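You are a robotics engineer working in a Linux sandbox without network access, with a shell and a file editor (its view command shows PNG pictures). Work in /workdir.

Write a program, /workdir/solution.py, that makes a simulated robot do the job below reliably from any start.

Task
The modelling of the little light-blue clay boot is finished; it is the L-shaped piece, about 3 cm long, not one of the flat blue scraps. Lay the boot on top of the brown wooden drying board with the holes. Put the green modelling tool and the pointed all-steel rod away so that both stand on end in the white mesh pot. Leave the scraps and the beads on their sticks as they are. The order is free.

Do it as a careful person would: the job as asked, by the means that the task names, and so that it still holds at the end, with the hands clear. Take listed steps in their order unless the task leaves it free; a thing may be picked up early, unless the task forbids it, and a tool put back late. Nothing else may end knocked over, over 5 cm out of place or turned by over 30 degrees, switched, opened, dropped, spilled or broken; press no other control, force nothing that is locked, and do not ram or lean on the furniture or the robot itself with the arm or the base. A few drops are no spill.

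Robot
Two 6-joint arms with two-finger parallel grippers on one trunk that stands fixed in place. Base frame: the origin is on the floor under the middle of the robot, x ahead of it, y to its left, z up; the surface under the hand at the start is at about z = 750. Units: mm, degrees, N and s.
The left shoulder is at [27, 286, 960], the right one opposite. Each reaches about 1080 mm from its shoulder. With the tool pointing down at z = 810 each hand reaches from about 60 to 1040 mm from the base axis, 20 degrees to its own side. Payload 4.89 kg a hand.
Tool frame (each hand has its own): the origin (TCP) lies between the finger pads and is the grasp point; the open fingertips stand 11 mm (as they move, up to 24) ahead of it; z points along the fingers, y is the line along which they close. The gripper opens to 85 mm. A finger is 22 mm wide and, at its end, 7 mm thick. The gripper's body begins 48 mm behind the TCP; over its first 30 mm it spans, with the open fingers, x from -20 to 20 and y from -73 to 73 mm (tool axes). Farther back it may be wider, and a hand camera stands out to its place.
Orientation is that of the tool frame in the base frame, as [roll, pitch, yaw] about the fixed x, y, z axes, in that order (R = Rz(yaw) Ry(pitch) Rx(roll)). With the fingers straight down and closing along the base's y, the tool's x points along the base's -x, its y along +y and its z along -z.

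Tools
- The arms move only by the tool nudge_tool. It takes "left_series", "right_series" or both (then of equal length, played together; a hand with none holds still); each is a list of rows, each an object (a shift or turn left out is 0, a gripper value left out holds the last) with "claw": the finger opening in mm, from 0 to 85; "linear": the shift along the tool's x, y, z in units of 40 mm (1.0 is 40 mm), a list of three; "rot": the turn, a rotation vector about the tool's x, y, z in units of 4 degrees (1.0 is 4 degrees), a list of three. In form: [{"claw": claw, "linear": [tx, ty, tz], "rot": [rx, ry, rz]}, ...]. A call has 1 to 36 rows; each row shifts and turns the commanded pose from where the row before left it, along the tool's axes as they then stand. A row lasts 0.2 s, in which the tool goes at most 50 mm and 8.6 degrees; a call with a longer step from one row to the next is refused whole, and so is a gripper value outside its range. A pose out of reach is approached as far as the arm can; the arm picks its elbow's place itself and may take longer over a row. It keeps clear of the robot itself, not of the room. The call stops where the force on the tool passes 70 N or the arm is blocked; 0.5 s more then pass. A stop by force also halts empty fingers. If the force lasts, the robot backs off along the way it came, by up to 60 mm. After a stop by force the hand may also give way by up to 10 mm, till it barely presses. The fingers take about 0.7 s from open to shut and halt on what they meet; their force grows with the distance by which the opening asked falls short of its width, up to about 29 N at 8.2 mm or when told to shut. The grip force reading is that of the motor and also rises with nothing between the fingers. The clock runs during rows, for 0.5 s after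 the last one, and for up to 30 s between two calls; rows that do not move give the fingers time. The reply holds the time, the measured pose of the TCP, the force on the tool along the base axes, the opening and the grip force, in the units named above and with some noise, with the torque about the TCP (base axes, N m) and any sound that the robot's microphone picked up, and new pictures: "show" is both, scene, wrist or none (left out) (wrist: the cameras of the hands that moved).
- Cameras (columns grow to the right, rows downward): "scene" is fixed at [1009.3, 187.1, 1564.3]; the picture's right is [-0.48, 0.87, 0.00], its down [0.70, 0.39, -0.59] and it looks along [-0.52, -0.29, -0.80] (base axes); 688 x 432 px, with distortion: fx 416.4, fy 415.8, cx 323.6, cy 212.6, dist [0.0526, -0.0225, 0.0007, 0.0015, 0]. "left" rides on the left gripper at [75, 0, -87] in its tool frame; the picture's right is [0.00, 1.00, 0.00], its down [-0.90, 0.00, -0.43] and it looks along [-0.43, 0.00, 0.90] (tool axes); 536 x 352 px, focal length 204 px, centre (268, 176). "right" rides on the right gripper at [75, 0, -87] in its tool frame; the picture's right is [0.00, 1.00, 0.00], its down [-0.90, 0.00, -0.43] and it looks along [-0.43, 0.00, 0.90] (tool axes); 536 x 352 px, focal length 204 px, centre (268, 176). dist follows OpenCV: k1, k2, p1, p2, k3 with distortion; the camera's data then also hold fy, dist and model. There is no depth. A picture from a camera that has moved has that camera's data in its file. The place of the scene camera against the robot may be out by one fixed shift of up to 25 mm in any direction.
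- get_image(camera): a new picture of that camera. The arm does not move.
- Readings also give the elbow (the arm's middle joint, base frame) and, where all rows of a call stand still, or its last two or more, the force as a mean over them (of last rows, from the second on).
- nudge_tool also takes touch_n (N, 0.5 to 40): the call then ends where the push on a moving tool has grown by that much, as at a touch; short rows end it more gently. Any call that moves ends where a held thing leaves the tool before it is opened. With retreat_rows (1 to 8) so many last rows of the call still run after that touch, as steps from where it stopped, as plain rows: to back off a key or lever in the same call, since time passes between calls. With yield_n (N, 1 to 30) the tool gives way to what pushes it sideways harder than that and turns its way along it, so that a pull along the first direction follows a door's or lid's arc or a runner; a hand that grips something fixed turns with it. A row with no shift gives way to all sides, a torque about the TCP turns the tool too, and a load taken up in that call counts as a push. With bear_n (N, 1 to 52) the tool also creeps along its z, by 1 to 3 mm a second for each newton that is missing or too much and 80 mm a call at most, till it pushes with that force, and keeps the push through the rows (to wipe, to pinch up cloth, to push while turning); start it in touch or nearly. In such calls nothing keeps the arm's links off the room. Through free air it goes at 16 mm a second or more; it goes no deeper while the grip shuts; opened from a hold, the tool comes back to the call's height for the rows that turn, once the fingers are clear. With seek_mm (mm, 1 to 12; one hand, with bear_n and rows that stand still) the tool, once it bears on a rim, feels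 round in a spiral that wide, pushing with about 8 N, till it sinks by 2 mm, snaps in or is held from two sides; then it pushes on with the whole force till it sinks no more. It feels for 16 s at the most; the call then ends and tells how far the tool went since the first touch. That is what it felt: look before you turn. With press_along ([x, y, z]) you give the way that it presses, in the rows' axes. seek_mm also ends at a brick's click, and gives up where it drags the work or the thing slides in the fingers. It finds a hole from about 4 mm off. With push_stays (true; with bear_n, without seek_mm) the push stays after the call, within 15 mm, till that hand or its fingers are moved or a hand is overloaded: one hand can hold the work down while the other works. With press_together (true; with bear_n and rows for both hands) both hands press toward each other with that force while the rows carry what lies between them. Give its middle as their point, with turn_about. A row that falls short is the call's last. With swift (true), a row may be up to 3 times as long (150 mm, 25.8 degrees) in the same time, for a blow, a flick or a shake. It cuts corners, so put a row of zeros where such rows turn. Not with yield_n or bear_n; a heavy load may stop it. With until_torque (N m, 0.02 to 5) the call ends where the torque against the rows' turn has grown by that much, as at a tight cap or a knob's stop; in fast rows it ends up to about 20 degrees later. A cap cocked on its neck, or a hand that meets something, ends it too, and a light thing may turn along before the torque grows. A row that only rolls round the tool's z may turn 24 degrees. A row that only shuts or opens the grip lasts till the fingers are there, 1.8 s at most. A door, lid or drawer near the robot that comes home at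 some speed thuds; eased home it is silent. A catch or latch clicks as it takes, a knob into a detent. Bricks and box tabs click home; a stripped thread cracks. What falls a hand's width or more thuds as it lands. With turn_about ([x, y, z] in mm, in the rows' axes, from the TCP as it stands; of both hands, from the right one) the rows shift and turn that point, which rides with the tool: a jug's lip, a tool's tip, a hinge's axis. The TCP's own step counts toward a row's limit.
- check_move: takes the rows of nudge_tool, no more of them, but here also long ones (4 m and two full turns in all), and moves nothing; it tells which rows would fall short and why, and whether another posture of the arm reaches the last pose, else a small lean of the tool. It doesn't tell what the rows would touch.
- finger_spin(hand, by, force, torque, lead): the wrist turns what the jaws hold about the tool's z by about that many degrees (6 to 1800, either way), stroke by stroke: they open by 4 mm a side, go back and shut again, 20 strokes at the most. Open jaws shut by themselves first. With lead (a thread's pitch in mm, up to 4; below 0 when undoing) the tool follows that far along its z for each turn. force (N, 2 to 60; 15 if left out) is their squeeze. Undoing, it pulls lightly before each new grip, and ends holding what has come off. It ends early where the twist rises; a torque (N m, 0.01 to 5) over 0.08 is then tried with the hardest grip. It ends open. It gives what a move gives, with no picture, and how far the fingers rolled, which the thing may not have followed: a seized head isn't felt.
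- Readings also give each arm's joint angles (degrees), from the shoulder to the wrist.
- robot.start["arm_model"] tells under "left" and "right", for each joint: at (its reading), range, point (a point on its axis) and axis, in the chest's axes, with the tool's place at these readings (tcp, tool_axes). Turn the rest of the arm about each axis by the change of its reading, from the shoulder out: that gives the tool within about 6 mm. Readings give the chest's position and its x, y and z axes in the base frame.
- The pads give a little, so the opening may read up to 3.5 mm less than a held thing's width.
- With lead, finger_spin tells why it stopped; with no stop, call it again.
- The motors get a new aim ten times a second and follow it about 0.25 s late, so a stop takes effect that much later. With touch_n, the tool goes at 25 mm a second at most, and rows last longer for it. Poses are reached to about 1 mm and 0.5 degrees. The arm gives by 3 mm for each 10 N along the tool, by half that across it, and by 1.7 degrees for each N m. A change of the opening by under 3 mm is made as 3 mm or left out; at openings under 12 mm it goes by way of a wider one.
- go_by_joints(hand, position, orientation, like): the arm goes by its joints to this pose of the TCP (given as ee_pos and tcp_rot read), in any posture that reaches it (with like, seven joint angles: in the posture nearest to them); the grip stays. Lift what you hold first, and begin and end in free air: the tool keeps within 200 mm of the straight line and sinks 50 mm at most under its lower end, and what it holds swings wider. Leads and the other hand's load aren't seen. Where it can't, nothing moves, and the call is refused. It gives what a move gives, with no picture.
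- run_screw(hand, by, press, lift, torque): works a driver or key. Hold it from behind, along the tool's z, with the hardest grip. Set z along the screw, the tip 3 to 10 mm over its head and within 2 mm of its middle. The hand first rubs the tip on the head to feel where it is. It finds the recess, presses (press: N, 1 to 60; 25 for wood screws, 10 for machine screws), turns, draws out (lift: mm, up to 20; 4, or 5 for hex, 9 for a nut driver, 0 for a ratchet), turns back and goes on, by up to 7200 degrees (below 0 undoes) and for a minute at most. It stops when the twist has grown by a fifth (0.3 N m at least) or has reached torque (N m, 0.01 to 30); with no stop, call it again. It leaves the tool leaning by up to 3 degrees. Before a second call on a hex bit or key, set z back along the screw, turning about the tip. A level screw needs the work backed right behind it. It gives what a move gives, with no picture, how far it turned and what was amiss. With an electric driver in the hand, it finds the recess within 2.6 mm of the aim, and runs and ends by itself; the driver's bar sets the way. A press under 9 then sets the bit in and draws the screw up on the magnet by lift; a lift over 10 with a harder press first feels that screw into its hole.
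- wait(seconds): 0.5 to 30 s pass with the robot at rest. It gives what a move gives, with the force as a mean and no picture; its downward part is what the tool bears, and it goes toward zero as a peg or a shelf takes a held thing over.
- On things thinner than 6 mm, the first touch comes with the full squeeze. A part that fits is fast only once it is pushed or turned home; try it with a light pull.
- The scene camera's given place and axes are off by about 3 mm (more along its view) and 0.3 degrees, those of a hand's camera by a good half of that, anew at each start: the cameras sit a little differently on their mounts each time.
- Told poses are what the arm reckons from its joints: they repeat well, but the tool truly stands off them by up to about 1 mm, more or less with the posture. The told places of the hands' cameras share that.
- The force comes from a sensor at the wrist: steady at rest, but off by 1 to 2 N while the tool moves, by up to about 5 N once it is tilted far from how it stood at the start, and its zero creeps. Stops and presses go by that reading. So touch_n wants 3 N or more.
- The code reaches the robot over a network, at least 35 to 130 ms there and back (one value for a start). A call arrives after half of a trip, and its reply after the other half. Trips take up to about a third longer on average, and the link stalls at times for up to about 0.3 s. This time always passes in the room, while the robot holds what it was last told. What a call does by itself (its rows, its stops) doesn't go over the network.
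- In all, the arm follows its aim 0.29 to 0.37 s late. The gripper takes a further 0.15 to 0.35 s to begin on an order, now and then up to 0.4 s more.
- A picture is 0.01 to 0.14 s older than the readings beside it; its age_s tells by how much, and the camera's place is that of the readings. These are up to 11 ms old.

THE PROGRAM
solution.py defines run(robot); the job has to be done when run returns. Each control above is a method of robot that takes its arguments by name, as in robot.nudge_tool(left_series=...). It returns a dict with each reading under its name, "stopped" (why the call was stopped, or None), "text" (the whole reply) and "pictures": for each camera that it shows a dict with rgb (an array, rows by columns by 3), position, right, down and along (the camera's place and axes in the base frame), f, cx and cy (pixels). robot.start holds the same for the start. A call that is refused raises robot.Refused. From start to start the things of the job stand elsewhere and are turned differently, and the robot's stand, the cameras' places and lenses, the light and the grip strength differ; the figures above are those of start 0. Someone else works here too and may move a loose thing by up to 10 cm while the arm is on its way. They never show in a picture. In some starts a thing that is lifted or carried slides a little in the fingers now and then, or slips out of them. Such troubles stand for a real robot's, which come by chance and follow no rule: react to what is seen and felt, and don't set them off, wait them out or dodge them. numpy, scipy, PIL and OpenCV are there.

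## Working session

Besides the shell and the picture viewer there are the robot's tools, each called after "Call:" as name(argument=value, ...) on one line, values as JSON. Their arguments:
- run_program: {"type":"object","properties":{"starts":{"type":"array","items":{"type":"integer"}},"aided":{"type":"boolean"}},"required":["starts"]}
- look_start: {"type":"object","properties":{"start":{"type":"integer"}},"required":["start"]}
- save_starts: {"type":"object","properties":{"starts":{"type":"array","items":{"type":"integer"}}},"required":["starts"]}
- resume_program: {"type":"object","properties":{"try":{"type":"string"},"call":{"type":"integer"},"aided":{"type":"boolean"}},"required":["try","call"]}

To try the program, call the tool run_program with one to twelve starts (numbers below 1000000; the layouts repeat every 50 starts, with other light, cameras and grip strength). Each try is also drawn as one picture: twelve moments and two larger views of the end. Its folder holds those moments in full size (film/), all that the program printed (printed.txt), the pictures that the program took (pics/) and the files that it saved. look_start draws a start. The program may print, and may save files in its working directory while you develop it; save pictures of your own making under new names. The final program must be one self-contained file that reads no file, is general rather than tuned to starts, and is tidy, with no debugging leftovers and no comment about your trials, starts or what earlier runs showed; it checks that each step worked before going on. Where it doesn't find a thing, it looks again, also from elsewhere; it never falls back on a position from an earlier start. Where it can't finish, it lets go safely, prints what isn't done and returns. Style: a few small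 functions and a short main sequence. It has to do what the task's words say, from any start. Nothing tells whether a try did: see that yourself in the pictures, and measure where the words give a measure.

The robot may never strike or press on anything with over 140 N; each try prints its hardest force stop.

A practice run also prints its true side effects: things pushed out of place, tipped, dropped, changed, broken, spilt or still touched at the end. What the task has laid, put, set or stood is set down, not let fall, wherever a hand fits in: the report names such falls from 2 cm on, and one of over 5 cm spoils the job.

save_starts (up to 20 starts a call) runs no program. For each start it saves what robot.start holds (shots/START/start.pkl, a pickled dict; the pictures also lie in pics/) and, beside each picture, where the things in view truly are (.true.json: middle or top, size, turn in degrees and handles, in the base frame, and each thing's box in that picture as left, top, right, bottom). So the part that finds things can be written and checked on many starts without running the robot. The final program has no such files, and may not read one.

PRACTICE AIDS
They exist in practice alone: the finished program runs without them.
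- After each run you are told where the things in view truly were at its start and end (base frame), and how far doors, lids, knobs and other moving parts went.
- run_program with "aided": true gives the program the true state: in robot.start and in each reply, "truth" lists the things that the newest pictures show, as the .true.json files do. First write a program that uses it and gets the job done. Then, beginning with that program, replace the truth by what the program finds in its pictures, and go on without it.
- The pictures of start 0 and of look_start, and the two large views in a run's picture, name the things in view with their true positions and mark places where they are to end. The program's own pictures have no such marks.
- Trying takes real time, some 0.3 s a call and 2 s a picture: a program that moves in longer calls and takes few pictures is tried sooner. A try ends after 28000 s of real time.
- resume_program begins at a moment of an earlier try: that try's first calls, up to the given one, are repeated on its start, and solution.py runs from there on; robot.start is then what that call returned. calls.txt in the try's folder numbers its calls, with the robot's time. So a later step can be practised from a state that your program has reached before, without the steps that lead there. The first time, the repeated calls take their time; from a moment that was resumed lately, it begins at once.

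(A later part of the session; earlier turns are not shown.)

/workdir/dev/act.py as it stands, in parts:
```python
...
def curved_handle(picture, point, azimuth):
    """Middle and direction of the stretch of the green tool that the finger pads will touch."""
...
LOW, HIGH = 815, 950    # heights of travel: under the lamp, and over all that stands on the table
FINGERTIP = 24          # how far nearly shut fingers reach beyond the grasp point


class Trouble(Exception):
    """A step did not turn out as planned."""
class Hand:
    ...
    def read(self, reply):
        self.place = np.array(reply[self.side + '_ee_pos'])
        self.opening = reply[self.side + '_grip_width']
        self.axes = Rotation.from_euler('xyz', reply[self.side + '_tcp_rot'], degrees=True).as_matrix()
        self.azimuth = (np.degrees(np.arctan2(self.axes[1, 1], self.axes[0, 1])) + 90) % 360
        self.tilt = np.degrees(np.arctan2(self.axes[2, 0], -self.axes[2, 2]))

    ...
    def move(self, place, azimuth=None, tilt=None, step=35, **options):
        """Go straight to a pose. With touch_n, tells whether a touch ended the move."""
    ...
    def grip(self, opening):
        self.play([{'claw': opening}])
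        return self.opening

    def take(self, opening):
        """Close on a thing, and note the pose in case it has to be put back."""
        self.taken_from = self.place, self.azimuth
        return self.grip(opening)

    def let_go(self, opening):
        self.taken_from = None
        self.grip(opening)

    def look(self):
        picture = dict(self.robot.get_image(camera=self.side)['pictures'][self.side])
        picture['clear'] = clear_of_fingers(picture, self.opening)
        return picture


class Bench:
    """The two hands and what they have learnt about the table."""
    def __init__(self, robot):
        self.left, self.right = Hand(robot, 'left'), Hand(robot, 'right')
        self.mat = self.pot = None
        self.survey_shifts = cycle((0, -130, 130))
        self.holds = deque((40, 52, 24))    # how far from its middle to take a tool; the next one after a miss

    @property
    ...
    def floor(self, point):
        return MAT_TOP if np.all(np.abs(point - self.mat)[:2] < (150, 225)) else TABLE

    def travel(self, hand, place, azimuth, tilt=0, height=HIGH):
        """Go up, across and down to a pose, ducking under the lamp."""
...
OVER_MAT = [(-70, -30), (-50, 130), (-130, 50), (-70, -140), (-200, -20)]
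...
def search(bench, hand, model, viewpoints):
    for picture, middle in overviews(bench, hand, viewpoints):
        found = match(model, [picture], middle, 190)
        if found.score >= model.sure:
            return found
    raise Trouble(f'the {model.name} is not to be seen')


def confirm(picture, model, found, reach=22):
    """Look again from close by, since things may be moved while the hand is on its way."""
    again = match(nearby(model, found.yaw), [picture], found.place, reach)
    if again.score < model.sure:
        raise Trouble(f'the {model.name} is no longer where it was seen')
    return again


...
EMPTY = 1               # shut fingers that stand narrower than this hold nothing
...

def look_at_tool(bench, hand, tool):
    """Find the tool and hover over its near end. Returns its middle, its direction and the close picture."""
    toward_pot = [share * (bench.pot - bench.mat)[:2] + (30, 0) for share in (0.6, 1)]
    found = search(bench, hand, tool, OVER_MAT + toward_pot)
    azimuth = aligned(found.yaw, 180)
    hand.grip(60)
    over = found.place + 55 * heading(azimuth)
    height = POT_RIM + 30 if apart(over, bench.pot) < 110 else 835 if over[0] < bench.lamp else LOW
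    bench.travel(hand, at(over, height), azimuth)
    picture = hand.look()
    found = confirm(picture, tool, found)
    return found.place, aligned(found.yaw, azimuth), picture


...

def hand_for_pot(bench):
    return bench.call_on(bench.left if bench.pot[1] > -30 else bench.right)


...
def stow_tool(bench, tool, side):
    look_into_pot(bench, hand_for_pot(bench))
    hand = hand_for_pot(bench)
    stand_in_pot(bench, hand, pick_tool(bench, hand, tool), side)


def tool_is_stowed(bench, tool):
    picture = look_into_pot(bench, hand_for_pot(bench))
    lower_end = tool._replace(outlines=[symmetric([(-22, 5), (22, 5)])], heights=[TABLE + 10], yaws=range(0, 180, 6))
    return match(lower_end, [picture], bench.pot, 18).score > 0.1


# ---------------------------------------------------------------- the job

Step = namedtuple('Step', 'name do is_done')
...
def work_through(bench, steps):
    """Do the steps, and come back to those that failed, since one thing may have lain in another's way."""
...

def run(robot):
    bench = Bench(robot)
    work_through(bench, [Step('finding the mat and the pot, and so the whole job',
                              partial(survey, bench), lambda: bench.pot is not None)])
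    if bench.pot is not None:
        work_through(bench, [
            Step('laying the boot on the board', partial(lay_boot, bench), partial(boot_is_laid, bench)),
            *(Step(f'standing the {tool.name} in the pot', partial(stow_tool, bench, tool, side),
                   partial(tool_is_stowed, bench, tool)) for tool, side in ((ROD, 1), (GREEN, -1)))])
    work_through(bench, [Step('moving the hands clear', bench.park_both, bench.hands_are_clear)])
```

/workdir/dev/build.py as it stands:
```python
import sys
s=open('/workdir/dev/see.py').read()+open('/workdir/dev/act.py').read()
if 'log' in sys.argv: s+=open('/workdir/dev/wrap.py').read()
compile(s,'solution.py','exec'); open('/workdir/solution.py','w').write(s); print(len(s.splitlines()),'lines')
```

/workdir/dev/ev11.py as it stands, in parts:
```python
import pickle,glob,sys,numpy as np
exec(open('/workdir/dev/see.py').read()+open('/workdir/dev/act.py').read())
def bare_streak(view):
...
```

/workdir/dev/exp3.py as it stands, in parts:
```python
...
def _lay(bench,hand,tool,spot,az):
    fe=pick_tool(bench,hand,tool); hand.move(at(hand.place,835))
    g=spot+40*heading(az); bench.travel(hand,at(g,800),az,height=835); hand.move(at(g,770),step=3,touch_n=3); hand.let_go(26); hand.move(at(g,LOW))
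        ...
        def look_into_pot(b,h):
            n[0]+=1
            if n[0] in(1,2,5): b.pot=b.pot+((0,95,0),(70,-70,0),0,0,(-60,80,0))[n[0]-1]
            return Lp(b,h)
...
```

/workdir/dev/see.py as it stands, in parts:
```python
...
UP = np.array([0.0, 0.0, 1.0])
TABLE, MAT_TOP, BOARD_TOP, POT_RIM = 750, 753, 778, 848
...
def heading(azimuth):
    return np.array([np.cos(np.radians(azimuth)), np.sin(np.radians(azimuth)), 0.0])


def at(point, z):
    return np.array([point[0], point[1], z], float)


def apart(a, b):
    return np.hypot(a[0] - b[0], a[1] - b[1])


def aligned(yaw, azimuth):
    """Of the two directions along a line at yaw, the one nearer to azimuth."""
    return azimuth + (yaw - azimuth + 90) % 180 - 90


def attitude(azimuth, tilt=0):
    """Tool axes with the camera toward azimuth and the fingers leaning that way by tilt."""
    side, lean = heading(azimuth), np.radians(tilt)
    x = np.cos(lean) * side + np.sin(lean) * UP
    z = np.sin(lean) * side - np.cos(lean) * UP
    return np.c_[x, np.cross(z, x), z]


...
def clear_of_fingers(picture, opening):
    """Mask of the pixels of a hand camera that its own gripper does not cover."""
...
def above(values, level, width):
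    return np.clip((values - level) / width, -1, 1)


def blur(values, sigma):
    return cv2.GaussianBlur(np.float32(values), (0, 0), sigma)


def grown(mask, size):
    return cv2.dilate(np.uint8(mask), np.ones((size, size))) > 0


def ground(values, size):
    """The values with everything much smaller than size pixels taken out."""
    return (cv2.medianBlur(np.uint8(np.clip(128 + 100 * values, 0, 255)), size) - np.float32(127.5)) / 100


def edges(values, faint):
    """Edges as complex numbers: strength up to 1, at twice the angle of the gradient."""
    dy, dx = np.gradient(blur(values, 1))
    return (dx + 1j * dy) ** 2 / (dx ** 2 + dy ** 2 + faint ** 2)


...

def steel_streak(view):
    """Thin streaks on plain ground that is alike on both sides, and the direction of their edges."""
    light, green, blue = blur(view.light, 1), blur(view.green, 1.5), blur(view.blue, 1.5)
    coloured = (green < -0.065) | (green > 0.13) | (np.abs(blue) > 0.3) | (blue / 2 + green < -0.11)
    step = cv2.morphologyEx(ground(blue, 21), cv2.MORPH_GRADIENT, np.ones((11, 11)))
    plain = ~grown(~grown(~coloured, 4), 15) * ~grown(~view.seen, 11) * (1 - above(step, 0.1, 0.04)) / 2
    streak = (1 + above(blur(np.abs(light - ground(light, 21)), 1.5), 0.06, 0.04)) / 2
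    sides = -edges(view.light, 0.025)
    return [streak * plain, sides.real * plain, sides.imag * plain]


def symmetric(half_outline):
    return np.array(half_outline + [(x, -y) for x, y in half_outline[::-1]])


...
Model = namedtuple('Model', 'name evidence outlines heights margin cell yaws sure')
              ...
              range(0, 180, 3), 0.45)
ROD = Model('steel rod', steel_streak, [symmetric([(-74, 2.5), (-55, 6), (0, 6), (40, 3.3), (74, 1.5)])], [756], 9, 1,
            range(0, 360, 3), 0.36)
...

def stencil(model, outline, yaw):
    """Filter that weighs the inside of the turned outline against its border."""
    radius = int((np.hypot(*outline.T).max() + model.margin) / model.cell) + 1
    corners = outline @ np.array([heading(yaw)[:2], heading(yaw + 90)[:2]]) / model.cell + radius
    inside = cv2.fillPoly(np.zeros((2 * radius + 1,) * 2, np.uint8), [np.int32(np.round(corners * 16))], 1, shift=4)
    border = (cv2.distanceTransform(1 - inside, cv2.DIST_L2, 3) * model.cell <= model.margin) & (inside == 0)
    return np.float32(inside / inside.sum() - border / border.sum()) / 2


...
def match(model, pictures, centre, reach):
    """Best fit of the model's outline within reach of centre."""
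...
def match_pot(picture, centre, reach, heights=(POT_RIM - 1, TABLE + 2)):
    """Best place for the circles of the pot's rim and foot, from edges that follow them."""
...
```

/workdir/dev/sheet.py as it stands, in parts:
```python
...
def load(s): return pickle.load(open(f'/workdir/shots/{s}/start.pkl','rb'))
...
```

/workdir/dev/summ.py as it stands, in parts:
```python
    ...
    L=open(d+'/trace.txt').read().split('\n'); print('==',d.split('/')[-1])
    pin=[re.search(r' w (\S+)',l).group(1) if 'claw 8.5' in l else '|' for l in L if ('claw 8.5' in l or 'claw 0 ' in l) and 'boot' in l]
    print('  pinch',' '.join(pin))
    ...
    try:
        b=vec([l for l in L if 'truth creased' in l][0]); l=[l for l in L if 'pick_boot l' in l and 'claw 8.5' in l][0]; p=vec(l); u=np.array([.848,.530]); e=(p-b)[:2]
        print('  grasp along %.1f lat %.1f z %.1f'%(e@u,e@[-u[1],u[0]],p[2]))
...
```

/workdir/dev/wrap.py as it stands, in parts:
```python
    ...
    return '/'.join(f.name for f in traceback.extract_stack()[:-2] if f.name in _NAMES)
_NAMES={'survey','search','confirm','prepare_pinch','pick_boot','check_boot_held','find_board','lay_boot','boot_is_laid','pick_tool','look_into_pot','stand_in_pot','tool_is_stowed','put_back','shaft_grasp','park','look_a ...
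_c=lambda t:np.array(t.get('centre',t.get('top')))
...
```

```bash
cd /workdir; grep -h "MATCH \(search\|confirm\) steel" runs/01[4-7]*/trace.txt | awk '{print $2,$5,$0}' | sed 's/  */ /g' | cut -d' ' -f1,2,8- | head -70
```

```text
search 0.45 [ 690. -120.] 36 err [-4. 0.] true_yaw 36.0 z 756.0
confirm 0.48 [ 694. -118.] 34.5 err [0. 2.] true_yaw 36.0 z 756.0
search 0.43 [ 589. -122.] 36 err [-5. -2.] true_yaw 36.0 z 756.0
confirm 0.51 [ 593. -120.] 34.5 err [-1. 0.] true_yaw 36.0 z 756.0
search 0.47 [ 691. -121.] 36 err [-3. -1.] true_yaw 36.0 z 756.0
confirm 0.52 [ 691. -121.] 34.5 err [-3. -1.] true_yaw 36.0 z 756.0
search 0.45 [592. 31.] 36 err [-2. 1.] true_yaw 36.0 z 756.0
confirm 0.49 [591. 29.] 34.5 err [-3. -1.] true_yaw 36.0 z 756.0
search 0.46 [ 642. -168.] 36 err [-2. 2.] true_yaw 36.0 z 756.0
confirm 0.48 [ 641. -168.] 36.0 err [-3. 2.] true_yaw 36.0 z 756.0
search 0.42 [ 590. -119.] 36 err [-4. 1.] true_yaw 36.0 z 756.0
confirm 0.50 [ 587. -122.] 34.5 err [-7. -2.] true_yaw 36.0 z 756.0
search 0.46 [ 695. -119.] 36 err [1. 1.] true_yaw 36.0 z 756.0
confirm 0.48 [ 693. -117.] 34.5 err [-1. 3.] true_yaw 36.0 z 756.0
search 0.49 [ 641. -169.] 36 err [-3. 1.] true_yaw 36.0 z 756.0
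confirm 0.51 [ 641. -167.] 36.0 err [-3. 3.] true_yaw 36.0 z 756.0
search 0.47 [ 574. -193.] 48 err [0. 2.] true_yaw 48.0 z 756.0
confirm 0.37 [ 561. -203.] 48.0 err [-13. -8.] true_yaw 48.0 z 756.0
search 0.43 [ 575. -185.] 48 err [1. 4.] true_yaw 48.0 z 756.0
confirm 0.39 [ 573. -185.] 48.0 err [-1. 4.] true_yaw 48.0 z 756.0
search 0.44 [ 563. -193.] 48 err [2. 5.] true_yaw 47.0 z 756.0
confirm 0.14 [ 574. -196.] 55.5 err [ 3. 10.] true_yaw 57.0 z 756.0
search 0.50 [ 576. -209.] 60 err [-2. 1.] true_yaw 61.0 z 756.0
confirm 0.29 [ 575. -209.] 60.0 err [-3. 1.] true_yaw 61.0 z 756.0
search 0.48 [ 576. -210.] 60 err [-2. 0.] true_yaw 61.0 z 756.0
confirm 0.29 [ 575. -211.] 60.0 err [-3. -1.] true_yaw 61.0 z 756.0
search 0.45 [592. 31.] 36 err [-2. 1.] true_yaw 36.0 z 756.0
confirm 0.48 [590. 28.] 34.5 err [-4. -2.] true_yaw 36.0 z 756.0
search 0.39 [535. -8.] 33 err [-5. -1.] true_yaw 35.0 z 756.0
confirm 0.41 [537. -8.] 34.5 err [-3. -1.] true_yaw 35.0 z 756.0
search 0.46 [ 589. -120.] 36 err [-5. 0.] true_yaw 36.0 z 756.0
confirm 0.50 [ 589. -121.] 34.5 err [-5. -1.] true_yaw 36.0 z 756.0
search 0.48 [ 695. -119.] 36 err [1. 1.] true_yaw 36.0 z 756.0
confirm 0.47 [ 693. -117.] 34.5 err [-1. 3.] true_yaw 36.0 z 756.0
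search 0.42 [ 637. -170.] 36 err [-7. 0.] true_yaw 36.0 z 756.0
confirm 0.47 [ 633. -172.] 37.5 err [-11. -2.] true_yaw 36.0 z 756.0
search 0.49 [ 639. -168.] 36 err [-5. 2.] true_yaw 36.0 z 756.0
confirm 0.48 [ 641. -166.] 36.0 err [-3. 4.] true_yaw 36.0 z 756.0
search 0.46 [ 643. -117.] 36 err [-1. 3.] true_yaw 36.0 z 756.0
confirm 0.50 [ 644. -116.] 34.5 err [0. 4.] true_yaw 36.0 z 756.0
search 0.50 [ 642. -121.] 36 err [-2. -1.] true_yaw 36.0 z 756.0
confirm 0.48 [ 645. -118.] 36.0 err [1. 2.] true_yaw 36.0 z 756.0
search 0.46 [642. -68.] 36 err [-2. 2.] true_yaw 36.0 z 756.0
confirm 0.51 [641. -67.] 36.0 err [-3. 3.] true_yaw 36.0 z 756.0
search 0.44 [ 591. -119.] 36 err [-3. 1.] true_yaw 36.0 z 756.0
confirm 0.50 [ 594. -116.] 34.5 err [0. 4.] true_yaw 36.0 z 756.0
search 0.47 [ 588. -174.] 36 err [-6. -4.] true_yaw 36.0 z 756.0
confirm 0.50 [ 594. -170.] 34.5 err [0. 0.] true_yaw 36.0 z 756.0
search 0.49 [ 641. -120.] 36 err [-3. 0.] true_yaw 36.0 z 756.0
confirm 0.49 [ 642. -120.] 36.0 err [-2. 0.] true_yaw 36.0 z 756.0
search 0.43 [586. -72.] 36 err [-8. -2.] true_yaw 36.0 z 756.0
confirm 0.51 [588. -73.] 34.5 err [-6. -3.] true_yaw 36.0 z 756.0
search 0.43 [ 587. -122.] 36 err [-7. -2.] true_yaw 36.0 z 756.0
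confirm 0.44 [ 593. -121.] 34.5 err [-1. -1.] true_yaw 36.0 z 756.0
search 0.45 [640. -71.] 36 err [-4. -1.] true_yaw 36.0 z 756.0
confirm 0.50 [642. -70.] 34.5 err [-2. 0.] true_yaw 36.0 z 756.0
```

```bash
cd /workdir; cp dev/see.py dev/see_r5.py; cp dev/act.py dev/act_r5.py
python - <<'E'
import re
s=open('dev/see.py').read()
old=s[s.index('def steel_streak'):s.index('def symmetric')]
new='''def streaks(view, weight):
    """Thin streaks and the direction of their edges, where weight allows them."""
    light, sides = blur(view.light, 1), -edges(view.light, 0.025)
    streak = (1 + above(blur(np.abs(light - ground(light, 21)), 1.5), 0.06, 0.04)) / 2
    return [streak * weight, sides.real * weight, sides.imag * weight]


def steel_on_table(view):
    """Streaks on plain ground that is alike on both sides."""
    green, blue = blur(view.green, 1.5), blur(view.blue, 1.5)
    coloured = (green < -0.065) | (green > 0.13) | (np.abs(blue) > 0.3) | (blue / 2 + green < -0.11)
    step = cv2.morphologyEx(ground(blue, 21), cv2.MORPH_GRADIENT, np.ones((11, 11)))
    return streaks(view, ~grown(~grown(~coloured, 4), 15) * ~grown(~view.seen, 11) * (1 - above(step, 0.1, 0.04)) / 2)


def steel_in_pot(view):
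    """Streaks other than those of the green tool."""
    return streaks(view, ~grown(blur(view.green, 1) > 0.1, 13))


'''
s=s.replace(old,new)
old=s[s.index("ROD = Model("):s.index('def stencil')]
new='''ROD = Model('steel rod', steel_on_table, [symmetric([(-74, 2.5), (-55, 6), (0, 6), (40, 3.3), (74, 1.5)])], [756], 9, 1,
            range(0, 360, 3), 0.36)
GREEN = Model('green tool', tool_green, [symmetric([(-75, 3), (-30, 4.5), (15, 7.5), (50, 8), (75, 2)])], [756], 6, 1,
              range(0, 360, 3), 0.5)
ROD_IN_POT = Model('steel rod', steel_in_pot, [symmetric([(-22, 5), (22, 5)])], [760], 9, 1, range(0, 180, 6), 0.1)
GREEN_IN_POT = ROD_IN_POT._replace(name='green tool', evidence=tool_green, margin=6, sure=0.2)


'''
s=s.replace(old,new)
open('dev/see.py','w').write(s)

a=open('dev/act.py').read()
a=a.replace("        self.holds = deque((40, 52, 24))    # how far from its middle to take a tool; the next one after a miss\n","")
old=a[a.index('def look_at_tool'):a.index('def hand_for_pot')]
new='''# holds: places to take it by, in mm from its middle toward the handle's end; side: its half of the pot.
Tool = namedtuple('Tool', 'lying standing holds side')


def choose_hold(bench, tool, found):
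    """The first hold that is clear of the pot: its distance from the tool's middle, and the azimuth to it."""
    hold = max(tool.holds, key=lambda hold: min(apart(found.place - hold * heading(found.yaw), bench.pot), 90))
    return abs(hold), found.yaw + (180 if hold > 0 else 0)


def look_at_tool(bench, hand, tool):
    """Find the tool and hover over the end to be taken. Returns the fit from there, and the picture."""
    toward_pot = [share * (bench.pot - bench.mat)[:2] + (30, 0) for share in (0.6, 1)]
    found = search(bench, hand, tool.lying, OVER_MAT + toward_pot)
    _, azimuth = choose_hold(bench, tool, found)
    hand.grip(60)
    over = found.place + 55 * heading(azimuth)
    height = POT_RIM + 30 if apart(over, bench.pot) < 110 else 835 if over[0] < bench.lamp else LOW
    bench.travel(hand, at(over, height), in_range(azimuth))
    picture = hand.look()
    return confirm(picture, tool.lying._replace(sure=0.75 * tool.lying.sure), found), picture


def pick_tool(bench, hand, tool):
    """Take the tool by one half and lift it. Returns its free end in the hand's axes."""
    found, picture = look_at_tool(bench, hand, tool)
    hold, azimuth = choose_hold(bench, tool, found._replace(yaw=found.yaw))
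    far_end, grasp = found.place - 74 * heading(azimuth), found.place + hold * heading(azimuth)
    if tool.lying is GREEN:
        grasp, azimuth = curved_handle(picture, grasp, azimuth)
    level = bench.floor(grasp) + FINGERTIP
    hand.grip(26)
    hand.move(at(grasp, hand.place[2]), in_range(azimuth), 0)
    hand.move(at(grasp, level - 6), step=3, touch_n=3)
    hand.move(hand.place + UP)
    if hand.place[2] > level + 14 or not EMPTY < hand.take(0) < 20:
        hand.let_go(26)
        tool.holds.rotate(-1)
        raise Trouble(f'the fingers did not get hold of the {tool.lying.name}')
    free_end = hand.axes.T @ (at(far_end, hand.place[2] - 21) - hand.place)
    hand.move(at(grasp, LOW), step=10)
    return free_end


'''
a=a.replace(old,new)
open('dev/act.py','w').write(a)
E
grep -n "18, 342\|side)" dev/act.py
```

```text
28:    def __init__(self, robot, side):
84:        picture = dict(self.robot.get_image(camera=self.side)['pictures'][self.side])
206:    azimuth = np.clip((boot.yaw + 180) % 360, 18, 342)
209:        approach(at(boot.place - 20 * heading(side), LOW), side)
220:    return at(shaft, bench.floor(shaft) + FINGERTIP + 1.7), np.clip((fits[1].yaw + 180) % 360, 18, 342)
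362:def stand_in_pot(bench, hand, free_end, side):
364:    for back, aside in ((12, 12 * side), (12, -12 * side), (0, 0)):
382:def stow_tool(bench, tool, side):
385:    stand_in_pot(bench, hand, pick_tool(bench, hand, tool), side)
442:            *(Step(f'standing the {tool.name} in the pot', partial(stow_tool, bench, tool, side),
```

```bash
cd /workdir; python - <<'E'
a=open('dev/act.py').read()
old=a[a.index('def choose_hold'):a.index('def hand_for_pot')]
new='''def tool_grasp(bench, hand, tool):
    """Find the tool and look again from close by. Returns grasp point, azimuth, and the free end in the hand's axes."""
    toward_pot = [share * (bench.pot - bench.mat)[:2] + (30, 0) for share in (0.6, 1)]
    found = search(bench, hand, tool.lying, OVER_MAT + toward_pot)
    hold = max(tool.holds, key=lambda hold: min(apart(found.place - hold * heading(found.yaw), bench.pot), 90))
    azimuth = (found.yaw + (180 if hold > 0 else 0)) % 360
    over = found.place + 55 * heading(azimuth)
    height = POT_RIM + 30 if apart(over, bench.pot) < 110 else 835 if over[0] < bench.lamp else LOW
    hand.grip(60)
    bench.travel(hand, at(over, height), np.clip(azimuth, *AZIMUTHS))
    picture = hand.look()
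    found = confirm(picture, tool.lying._replace(sure=0.75 * tool.lying.sure), found)
    azimuth = aligned(found.yaw, azimuth)
    grasp, far_end = (found.place + along * heading(azimuth) for along in (abs(hold), -74))
    if tool.lying is GREEN:
        grasp, azimuth = curved_handle(picture, grasp, azimuth)
    return grasp, np.clip(azimuth, *AZIMUTHS), attitude(azimuth).T @ (far_end - grasp - 21 * UP)


def pick_tool(bench, hand, tool):
    """Take the tool by one half and lift it. Returns its free end in the hand's axes."""
    grasp, azimuth, free_end = tool_grasp(bench, hand, tool)
    level = bench.floor(grasp) + FINGERTIP
    hand.grip(26)
    hand.move(at(grasp, hand.place[2]), azimuth, 0)
    hand.move(at(grasp, level - 6), azimuth, 0, step=3, touch_n=3)
    hand.move(hand.place + UP)
    if hand.place[2] > level + 14 or not EMPTY < hand.take(0) < 20:
        hand.let_go(26)
        tool.holds.rotate(-1)
        raise Trouble(f'the fingers did not get hold of the {tool.lying.name}')
    hand.move(at(grasp, LOW), step=10)
    return free_end


'''
a=a.replace(old,new)
a=a.replace("FINGERTIP = 24          # how far nearly shut fingers reach beyond the grasp point\n","FINGERTIP = 24          # how far nearly shut fingers reach beyond the grasp point\nAZIMUTHS = 18, 342      # the range in which the wrist is turned\n")
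a=a.replace("18, 342)","*AZIMUTHS)")
a=a.replace('''def stow_tool(bench, tool, side):''','''def stow_tool(bench, tool):''').replace("pick_tool(bench, hand, tool), side)","pick_tool(bench, hand, tool), tool.side)")
old=a[a.index('def tool_is_stowed'):a.index('# ---------------------------------------------------------------- the job')]
a=a.replace(old,'''def tool_is_stowed(bench, tool):
    picture = look_into_pot(bench, hand_for_pot(bench))
    return match(tool.standing, [picture], bench.pot, 18).score >= tool.standing.sure


''')
old=a[a.index('def run(robot):'):]
a=a.replace(old,'''def run(robot):
    bench = Bench(robot)
    tools = Tool(ROD, ROD_IN_POT, deque((40, 22, -40)), 1), Tool(GREEN, GREEN_IN_POT, deque((40, 52)), -1)
    work_through(bench, [Step('finding the mat and the pot, and so the whole job',
                              partial(survey, bench), lambda: bench.pot is not None)])
    if bench.pot is not None:
        work_through(bench, [
            Step('laying the boot on the board', partial(lay_boot, bench), partial(boot_is_laid, bench)),
            *(Step(f'standing the {tool.lying.name} in the pot',
                   partial(stow_tool, bench, tool), partial(tool_is_stowed, bench, tool)) for tool in tools)])
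    work_through(bench, [Step('moving the hands clear', bench.park_both, bench.hands_are_clear)])
''')
open('dev/act.py','w').write(a)
w=open('dev/wrap.py').read().replace("'look_at_tool'","'tool_grasp'"); open('dev/wrap.py','w').write(w)
e=open('dev/exp3.py').read().replace("fe=pick_tool(bench,hand,tool);","fe=pick_tool(bench,hand,Tool(tool,None,deque((40,)),1));"); open('dev/exp3.py','w').write(e)
E
cat > dev/ev12.py <<'E'
import pickle,glob,sys,numpy as np
exec(open('/workdir/dev/see.py').read()+open('/workdir/dev/act.py').read())
res={}
for d in sorted(sum([glob.glob('/workdir/runs/'+p+'*') for p in sys.argv[1:]],[])):
    for t,e in pickle.load(open(d+'/log.pkl','rb')):
        T={x['name']:np.array(x.get('centre',x.get('top'))) for x in e['truth']}
        pic=dict(list(e['pictures'].values())[0]); pic['clear']=clear_of_fingers(pic,e['opening'])
        if 'look_into_pot' not in t or 'survey' in t or 'pot' not in T: continue
        pot=match_pot(pic,T['pot'],25)
        if apart(pic['position'],pot.place)>25 or pot.score<.3: continue
        ins=lambda n: n in T and apart(T[n],T['pot'])<40 and T[n][2]<830
        key=(bool(ins('steel detail rod')),bool(ins('green modelling tool')),'held' if 'stand_in' in t else 'free')
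        res.setdefault(key,[]).append([match(m,[pic],pot.place,18).score for m in (ROD_IN_POT,GREEN_IN_POT)])
for k,v in sorted(res.items()):
    v=np.array(v); print(k,len(v),'min',v.min(0).round(2),'max',v.max(0).round(2))
E
python dev/ev12.py 014 015 016 017 020
cat dev/see.py dev/act.py dev/wrap.py dev/exp3.py > solution.py; python -m py_compile solution.py
```

```text
(False, False, 'free') 42 min [0.03 0.  ] max [0.07 0.  ]
(False, False, 'held') 27 min [0.02 0.  ] max [0.06 0.  ]
(False, True, 'free') 12 min [0.03 0.43] max [0.05 0.51]
(True, False, 'free') 66 min [0.17 0.  ] max [0.66 0.  ]
(True, False, 'held') 24 min [0.14 0.  ] max [0.65 0.  ]
(True, True, 'free') 24 min [0.07 0.41] max [0.6  0.71]
```

Call:
run_program(starts=[8,5,12], aided=true)

```text
start 8: the program ran to its end; ended at 219 s after 123 calls; force stops 0; side effects: none; picture: runs/021_start8/film.png
truly, at the start (base frame, mm): creased clay boot middle [653.0, -78.0, 758.0]; wooden drying board middle [768.0, 56.0, 765.0], turned -108.0 degrees; green modelling tool middle [583.0, -128.0, 756.0], turned 37.0 degrees; pot top [473.0, -247.0, 754.0], turned -90.0 degrees; steel detail rod middle [644.0, -170.0, 756.0], turned 36.0 degrees; tablet next key middle [657.0, -368.0, 852.0], slid to -0.0 (shut 0.0, open 1.0); lamp head middle [752.0, -190.0, 1115.0], turned to 15.0 degrees (shut 0.0, open 30.0); tablet back key middle [645.0, -356.0, 827.0], slid to -0.0 (shut 0.0, open 1.0); white tablet middle [708.0, -294.0, 818.0], turned -136.0 degrees; tablet holder middle [711.0, -297.0, 817.0], turned to 0.1 degrees (shut 0.0, open -45.0); lid middle [850.0, -570.0, 960.0], turned -90.0 degrees; tablet case stand middle [724.0, -311.0, 794.0], turned to 0.0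 degrees (shut 0.0, open -40.0); tablet power key middle [627.0, -337.0, 787.0], slid to -0.0 (shut 0.0, open 1.0); large display base middle [600.0, -510.0, 802.0], turned -90.0 degrees; rinse glass middle [765.0, -475.0, 792.0], turned -90.0 degrees; bead jar lid middle [880.0, -465.0, 834.0], turned -90.0 degrees
truly, at the end (base frame, mm): creased clay boot middle [722.0, 7.0, 783.0]; wooden drying board middle [768.0, 56.0, 765.0], turned -108.0 degrees; green modelling tool middle [450.0, -243.0, 815.0], turned -46.0 degrees; steel detail rod middle [461.0, -235.0, 815.0], turned 145.0 degrees; large display base middle [600.0, -510.0, 802.0], turned -90.0 degrees; turntable plate middle [600.0, -510.0, 791.0], turned to -0.0 degrees (shut 0.0, open 360.0); bead bowl middle [540.0, -390.0, 767.0], turned -90.0 degrees; tablet next key middle [657.0, -368.0, 852.0], slid to -0.0 (shut 0.0, open 1.0); tablet back key middle [645.0, -356.0, 827.0], slid to -0.0 (shut 0.0, open 1.0); modelling turntable middle [600.0, -510.0, 766.0], turned -90.0 degrees; brush pot middle [464.0, -246.0, 799.0], turned -90.0 degrees; pink paint pan middle [550.0, -635.0, 756.0], turned -90.0 degrees; clear clay roller middle [595.0, 363.0, 762.0], turned -89.0 degrees; tablet power key middle [627.0, -337.0, 787.0], slid to -0.0 (shut 0.0, open 1.0); blue paint pan middle [550.0, -700.0, 756.0], turned -90.0 degrees; blue clay ball middle [565.0, 235.0, 769.0]
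truly, parts that move: tablet next key slides from 0 (shut) to 1 (open) mm: -0 at the start, -0 to -0 on the way, -0 at the end; lamp head turns from 0 (shut) to 30 (open) degrees: 15 at the start, 15 to 15 on the way, 15 at the end; tablet back key slides from 0 (shut) to 1 (open) mm: -0 at the start, -0 to -0 on the way, -0 at the end; tablet holder turns from 0 (shut) to -45 (open) degrees: 0.1 at the start, 0.1 to 0.1 on the way, 0.1 at the end; tablet case stand turns from 0 (shut) to -40 (open) degrees: 0 at the start, 0 to 0 on the way, 0 at the end; tablet power key slides from 0 (shut) to 1 (open) mm: -0 at the start, -0 to -0 on the way, -0 at the end; turntable plate turns from 0 (shut) to 360 (open) degrees: -0 at the start, -0 to -0 on the way, -0 at the end

start 5: the program ran to its end; ended at 252 s after 151 calls; force stops 0; side effects: none; picture: runs/021_start5/film.png
truly, at the start (base frame, mm): creased clay boot middle [603.0, -28.0, 758.0]; wooden drying board middle [718.0, 106.0, 765.0], turned -108.0 degrees; green modelling tool middle [533.0, -78.0, 756.0], turned 37.0 degrees; pot top [355.0, 53.0, 754.0], turned -138.0 degrees; steel detail rod middle [594.0, -120.0, 756.0], turned 36.0 degrees; lamp head middle [702.0, -140.0, 1115.0], turned to 15.0 degrees (shut 0.0, open 30.0); tablet next key middle [607.0, -318.0, 852.0], slid to -0.0 (shut 0.0, open 1.0); tablet back key middle [595.0, -306.0, 827.0], slid to -0.0 (shut 0.0, open 1.0); white tablet middle [658.0, -244.0, 818.0], turned -136.0 degrees; tablet holder middle [661.0, -247.0, 817.0], turned to 0.1 degrees (shut 0.0, open -45.0); blue clay ball middle [515.0, 285.0, 769.0]; black clay ball middle [588.0, 275.0, 765.0]; blue clay tub lid middle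 [695.0, 285.0, 792.0], turned -98.0 degrees; pink clay ball middle [580.0, 345.0, 768.0]; lamp arm middle [857.0, -140.0, 1125.0], turned to -0.0 degrees (shut 0.0, open 60.0); white work tile middle [545.0, 310.0, 753.0], turned -88.0 degrees
truly, at the end (base frame, mm): creased clay boot middle [673.0, 51.0, 783.0]; wooden drying board middle [718.0, 106.0, 765.0], turned -108.0 degrees; green modelling tool middle [343.0, 53.0, 816.0], turned -1.0 degrees; pot top [350.0, 59.0, 754.0], turned -142.0 degrees; steel detail rod middle [342.0, 38.0, 822.0], turned -100.0 degrees; large display base middle [550.0, -460.0, 802.0], turned -90.0 degrees; turntable plate middle [550.0, -460.0, 791.0], turned to -0.0 degrees (shut 0.0, open 360.0); offcut tub lid middle [510.0, 605.0, 792.0], turned -82.0 degrees; clear rolling paddle middle [515.0, 495.0, 767.0], turned -94.0 degrees; pink paint pan middle [500.0, -585.0, 756.0], turned -90.0 degrees; modelling turntable middle [550.0, -460.0, 766.0], turned -90.0 degrees; tablet next key middle [607.0, -318.0, 852.0], slid to -0.0 (shut 0.0, open 1.0); bead bowl middle [490.0, -340.0, 767.0], turned -90.0 degrees; offcut tub middle [510.0, 605.0, 772.0], turned -82.0 degrees; clear clay roller middle [545.0, 413.0, 762.0], turned -89.0 degrees; tablet back key middle [595.0, -306.0, 827.0], slid to -0.0 (shut 0.0, open 1.0)
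truly, parts that move: lamp head turns from 0 (shut) to 30 (open) degrees: 15 at the start, 15 to 15 on the way, 15 at the end; tablet next key slides from 0 (shut) to 1 (open) mm: -0 at the start, -0 to -0 on the way, -0 at the end; tablet back key slides from 0 (shut) to 1 (open) mm: -0 at the start, -0 to -0 on the way, -0 at the end; tablet holder turns from 0 (shut) to -45 (open) degrees: 0.1 at the start, 0.1 to 0.1 on the way, 0.1 at the end; lamp arm turns from 0 (shut) to 60 (open) degrees: -0 at the start, -0 to -0 on the way, -0 at the end; tablet case stand turns from 0 (shut) to -40 (open) degrees: 0 at the start, 0 to 0 on the way, 0 at the end; tablet power key slides from 0 (shut) to 1 (open) mm: -0 at the start, -0 to -0 on the way, -0 at the end; turntable plate turns from 0 (shut) to 360 (open) degrees: -0 at the start, -0 to -0 on the way, -0 at the end
trouble: it slipped out of the fingers

start 12: the program ran to its end; ended at 310 s after 163 calls; force stops 0; side effects: none; picture: runs/021_start12/film.png
truly, at the start (base frame, mm): creased clay boot middle [703.0, -28.0, 758.0]; wooden drying board middle [818.0, 106.0, 765.0], turned -108.0 degrees; green modelling tool middle [633.0, -78.0, 756.0], turned 37.0 degrees; pot top [495.0, 143.0, 754.0], turned -93.0 degrees; steel detail rod middle [694.0, -120.0, 756.0], turned 36.0 degrees; tablet next key middle [707.0, -318.0, 852.0], slid to -0.0 (shut 0.0, open 1.0); lamp head middle [802.0, -140.0, 1115.0], turned to 15.0 degrees (shut 0.0, open 30.0); tablet back key middle [695.0, -306.0, 827.0], slid to -0.0 (shut 0.0, open 1.0); white tablet middle [758.0, -244.0, 818.0], turned -136.0 degrees; tablet holder middle [761.0, -247.0, 817.0], turned to 0.1 degrees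 (shut 0.0, open -45.0); tablet power key middle [677.0, -287.0, 787.0], slid to -0.0 (shut 0.0, open 1.0); tablet case stand middle [774.0, -261.0, 794.0], turned to 0.0 degrees (shut 0.0, open -40.0); bead bowl middle [590.0, -340.0, 767.0], turned -90.0 degrees; pink clay ball middle [680.0, 345.0, 768.0]; pink tablet case middle [728.0, -212.0, 756.0], turned -136.0 degrees; large display base middle [650.0, -460.0, 802.0], turned -90.0 degrees
truly, at the end (base frame, mm): creased clay boot middle [771.0, 56.0, 783.0]; wooden drying board middle [818.0, 106.0, 765.0], turned -108.0 degrees; green modelling tool middle [498.0, 122.0, 817.0], turned 38.0 degrees; pot top [492.0, 142.0, 754.0], turned -93.0 degrees; steel detail rod middle [486.0, 136.0, 814.0], turned 60.0 degrees; large display base middle [650.0, -460.0, 802.0], turned -90.0 degrees; striped work cloth middle [415.0, 682.0, 752.0], its own corners [[300.0, 778.0, 751.0], [314.0, 575.0, 751.0], [523.0, 592.0, 751.0], [506.0, 794.0, 753.0]], 94% lying open; turntable plate middle [650.0, -460.0, 791.0], turned to -0.0 degrees (shut 0.0, open 360.0); clear rolling paddle middle [615.0, 495.0, 767.0], turned -94.0 degrees; bead bowl middle [590.0, -340.0, 767.0], turned -90.0 degrees; pink paint pan middle [600.0, -585.0, 756.0], turned -90.0 degrees; clear clay roller middle [645.0, 413.0, 762.0], turned -89.0 degrees; modelling turntable middle [650.0, -460.0, 766.0], turned -90.0 degrees; blue paint pan middle [600.0, -650.0, 756.0], turned -90.0 degrees; tablet next key middle [707.0, -318.0, 852.0], slid to -0.0 (shut 0.0, open 1.0); blue clay ball middle [615.0, 285.0, 769.0]
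truly, parts that move: tablet next key slides from 0 (shut) to 1 (open) mm: -0 at the start, -0 to -0 on the way, -0 at the end; lamp head turns from 0 (shut) to 30 (open) degrees: 15 at the start, 15 to 15 on the way, 15 at the end; tablet back key slides from 0 (shut) to 1 (open) mm: -0 at the start, -0 to -0 on the way, -0 at the end; tablet holder turns from 0 (shut) to -45 (open) degrees: 0.1 at the start, 0.1 to 0.1 on the way, 0.1 at the end; tablet power key slides from 0 (shut) to 1 (open) mm: -0 at the start, -0 to -0 on the way, -0 at the end; tablet case stand turns from 0 (shut) to -40 (open) degrees: 0 at the start, 0 to 0 on the way, 0 at the end; turntable plate turns from 0 (shut) to 360 (open) degrees: -0 at the start, -0 to -0 on the way, -0 at the end
trouble: it slipped out of the fingers
```

```bash
cd /workdir; for s in 5 12; do echo == $s; grep -n -B9 -A3 "TROUBLE" runs/021_start$s/trace.txt | cut -c1-210; done; grep -h "pick_tool.*claw 0 " runs/021*/trace.txt | cut -c1-170
```

```text
== 5
120-85 pick_tool l t 131.2 n1  [ 535.4 -111.5  777.5] [-180.    0.   84.] F [0.2, 0.0, 0.1] w 25.9 g 0.0  
121-     truth green modelling tool [536. -77. 756.] 37.0 0
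122-     truth steel detail rod [ 535. -119.  758.] 84.0 2
123-86 pick_tool l t 132.5 claw 0 [ 535.4 -111.5  777.4] [-180.    0.   84.] F [0.2, 0.1, 0.1] w 6.5 g 21.9  
124-     truth steel detail rod [ 534. -119.  796.] 84.0 2
125-87 pick_tool l t 134.0 n4  [ 534.8 -110.8  815.4] [-180.    0.   84.] F [-0.3, -0.3, -0.2] w 6.5 g 21.9  
126-     truth green modelling tool [532. -71. 756.] 37.0 0
127-     truth steel detail rod [531. -97. 759.] 86.0 24
128-88 stand_in_pot/look_into_pot l t 135.4 n4  [ 534.1 -111.6  943.1] [-180.    0.   84.] F [-0.1, 0.1, 0.2] w 0.0 g 17.7 STOP stopped in row 4 (left hand): the held thing left the tool; the commanded pose is 
129:  TROUBLE ('it slipped out of the fingers',)
130-89 tool_is_stowed/look_into_pot l t 136.3 n1  [ 534.  -111.8  950. ] [-180.    0.   84.] F [-0.2, 0.2, 0.3] w 0.0 g 18.7  
131-90 tool_is_stowed/look_into_pot l t 140.8 n19  [415.7  76.1 965.1] [ 180.  -10. -158.] F [-0.5, 0.1, 0.1] w 0.0 g 18.4  
132-91 tool_is_stowed/look_into_pot picture 17
== 12
149-105 pick_tool l t 185.7 claw 26 [536.2 -66.6 834.9] [180.   0.  51.] F [0.6, -0.2, 1.1] w 26.5 g 0.1  
150-106 pick_tool l t 186.7 n1  [533.4 -76.9 835.2] [-180.    0.   48.] F [1.4, -0.5, 0.7] w 26.5 g 0.1  
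151-107 pick_tool l t 192.0 n23  [533.7 -77.5 774. ] [-180.    0.   48.] F [0.3, -0.2, 1.3] w 26.5 g 0.0 STOP stopped in row 23 (left hand): the force on the tool changed by as much as was asked; the commanded 
152-108 pick_tool l t 193.0 n1  [533.6 -77.4 774.8] [-180.    0.   48.] F [0.4, -0.3, 0.7] w 26.5 g 0.0  
153-109 pick_tool l t 194.5 claw 0 [533.7 -77.4 774.8] [-180.    0.   48.] F [0.5, -0.2, 0.7] w 7.3 g 19.8  
154-     truth steel detail rod [ 504. -110.  794.] -133.0 4
155-110 pick_tool l t 196.3 n5  [533.5 -77.1 815.2] [-180.    0.   48.] F [0.6, -0.3, 0.0] w 7.3 g 19.3  
156-     truth steel detail rod [559. -48. 757.] -130.0 12
157-111 stand_in_pot/look_into_pot l t 197.8 n4  [533.2 -77.  949.7] [-180.    0.   48.] F [0.1, -0.2, 0.6] w 0.0 g 14.6 STOP stopped in row 4 (left hand): the held thing left the tool; the commanded pose is no
158:  TROUBLE ('it slipped out of the fingers',)
159-     truth steel detail rod [555. -45. 756.] -126.0 111
160-112 tool_is_stowed/look_into_pot l t 204.0 n27  [544.8 186.7 964.7] [-180.  -10. -137.] F [0.2, -0.5, 0.0] w 0.0 g 15.4  
161-113 tool_is_stowed/look_into_pot picture 21
20 pick_tool l t 35.4 claw 0 [ 659.  -142.8  778. ] [ 180.   -0. -146.] F [-0.1, -0.6, 0.8] w 7.3 g 19.5  
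41 pick_tool l t 78.2 claw 0 [ 597.2 -105.3  778. ] [ 180.   -0. -133.] F [0.2, -0.1, 0.8] w 6.8 g 19.4  
109 pick_tool l t 194.5 claw 0 [533.7 -77.4 774.8] [-180.    0.   48.] F [0.5, -0.2, 0.7] w 7.3 g 19.8  
126 pick_tool l t 229.8 claw 0 [582.1 -11.9 777.8] [-180.    0.   51.] F [0.3, -0.4, 1.1] w 7.3 g 20.0  
151 pick_tool l t 282.0 claw 0 [616.8 -69.1 778. ] [-180.    0.  100.] F [0.9, -1.1, 0.7] w 6.8 g 18.9  
20 pick_tool l t 31.7 claw 0 [ 561.7 -141.9  777.4] [ 180.   -0. -146.] F [-0.3, 0.3, 0.5] w 7.2 g 22.7  
86 pick_tool l t 132.5 claw 0 [ 535.4 -111.5  777.4] [-180.    0.   84.] F [0.2, 0.1, 0.1] w 6.5 g 21.9  
113 pick_tool l t 179.8 claw 0 [ 533.8 -104.5  777.3] [-180.    0.   83.] F [0.0, 0.1, 0.4] w 7.6 g 23.0  
139 pick_tool l t 228.0 claw 0 [ 493.2 -102.3  777.5] [ 180.   -0. -133.] F [-0.6, 0.2, 1.0] w 6.8 g 22.3  
20 pick_tool l t 34.3 claw 0 [ 608.3 -190.6  778.3] [ 180.    0. -144.] F [0.1, 0.1, 0.3] w 7.2 g 31.8  
87 pick_tool r t 144.5 claw 0 [ 577.7 -170.5  777.1] [-180.    0.   48.] F [0.1, 0.5, 0.2] w 5.3 g 29.8  
111 pick_tool r t 193.3 claw 0 [ 547.2 -154.3  777.1] [-180.    0. -134.] F [-0.4, 0.3, 0.3] w 6.7 g 31.2  
```

View /workdir/runs/021_start5/film.png

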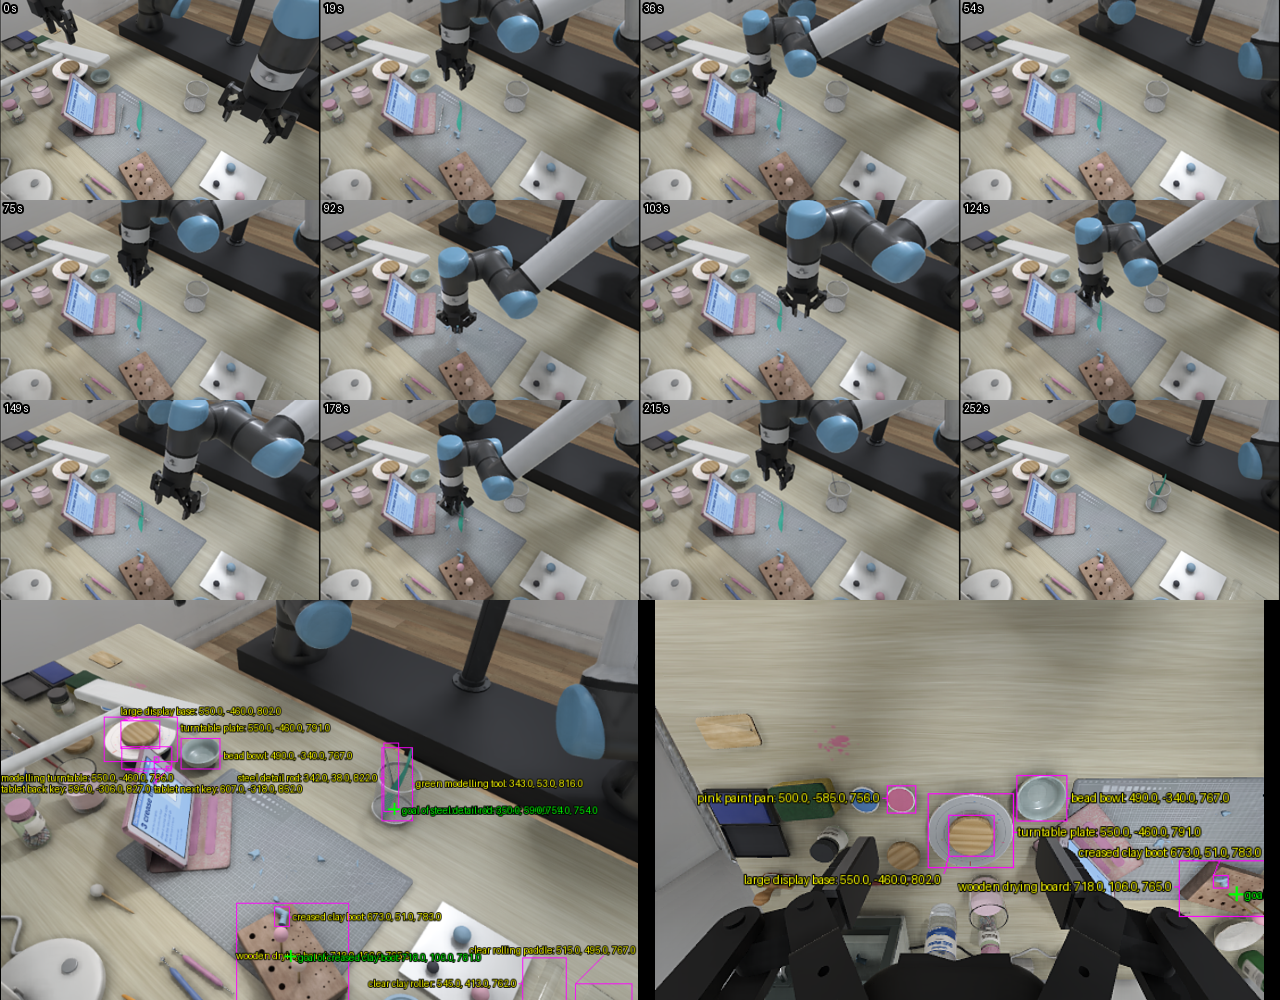

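```bash
cd /workdir; python dev/build.py log; sed -i "s/'claw 8.5' in l else '|' for l in L if ('claw 8.5' in l or 'claw 0 ' in l) and 'boot' in l/True else '|' for l in L if 'pick_boot l' in l and ('claw 9.6' in l or 'claw 8.5' in l)/; s/if 'pick_boot l' in l and 'claw 8.5' in l\]\[0\]/if 'pick_boot l' in l and 'claw' in l][0]/" dev/summ.py; python dev/summ.py 021_start8 | cut -c1-400
```

```text
705 lines
== 021_start8
  pinch 8.9
  grasp along 13.4 lat 5.9 z 778.0
   sv:mat .58, sv:pot .33, sv:pot .20, s:rod .44, c:rod .50, sv:mat .60, sv:pot .37, sv:pot .21, fb:board .85, s:boot .76, sg:boot .80, sg:boot .84, c:board .37, fb:board .75, laid:boot .79, lp:pot .51, s:rod .39, c:rod .43, lp:pot .52, lp:pot .48, in:rod .63, lp:pot .48, s:tool .72, c:tool .72, lp:pot .49, lp:pot .45, in:tool .53
   end {'boot': '[722. 7. 783.]', 'board': '[768. 56. 765.] -108.0 0', 'tool': '[ 450. -243. 815.] -46.0 121', 'pot': '[ 467. -247. 754.] -91.0', 'rod': '[ 461. -235. 815.] 145.0 55'}
```

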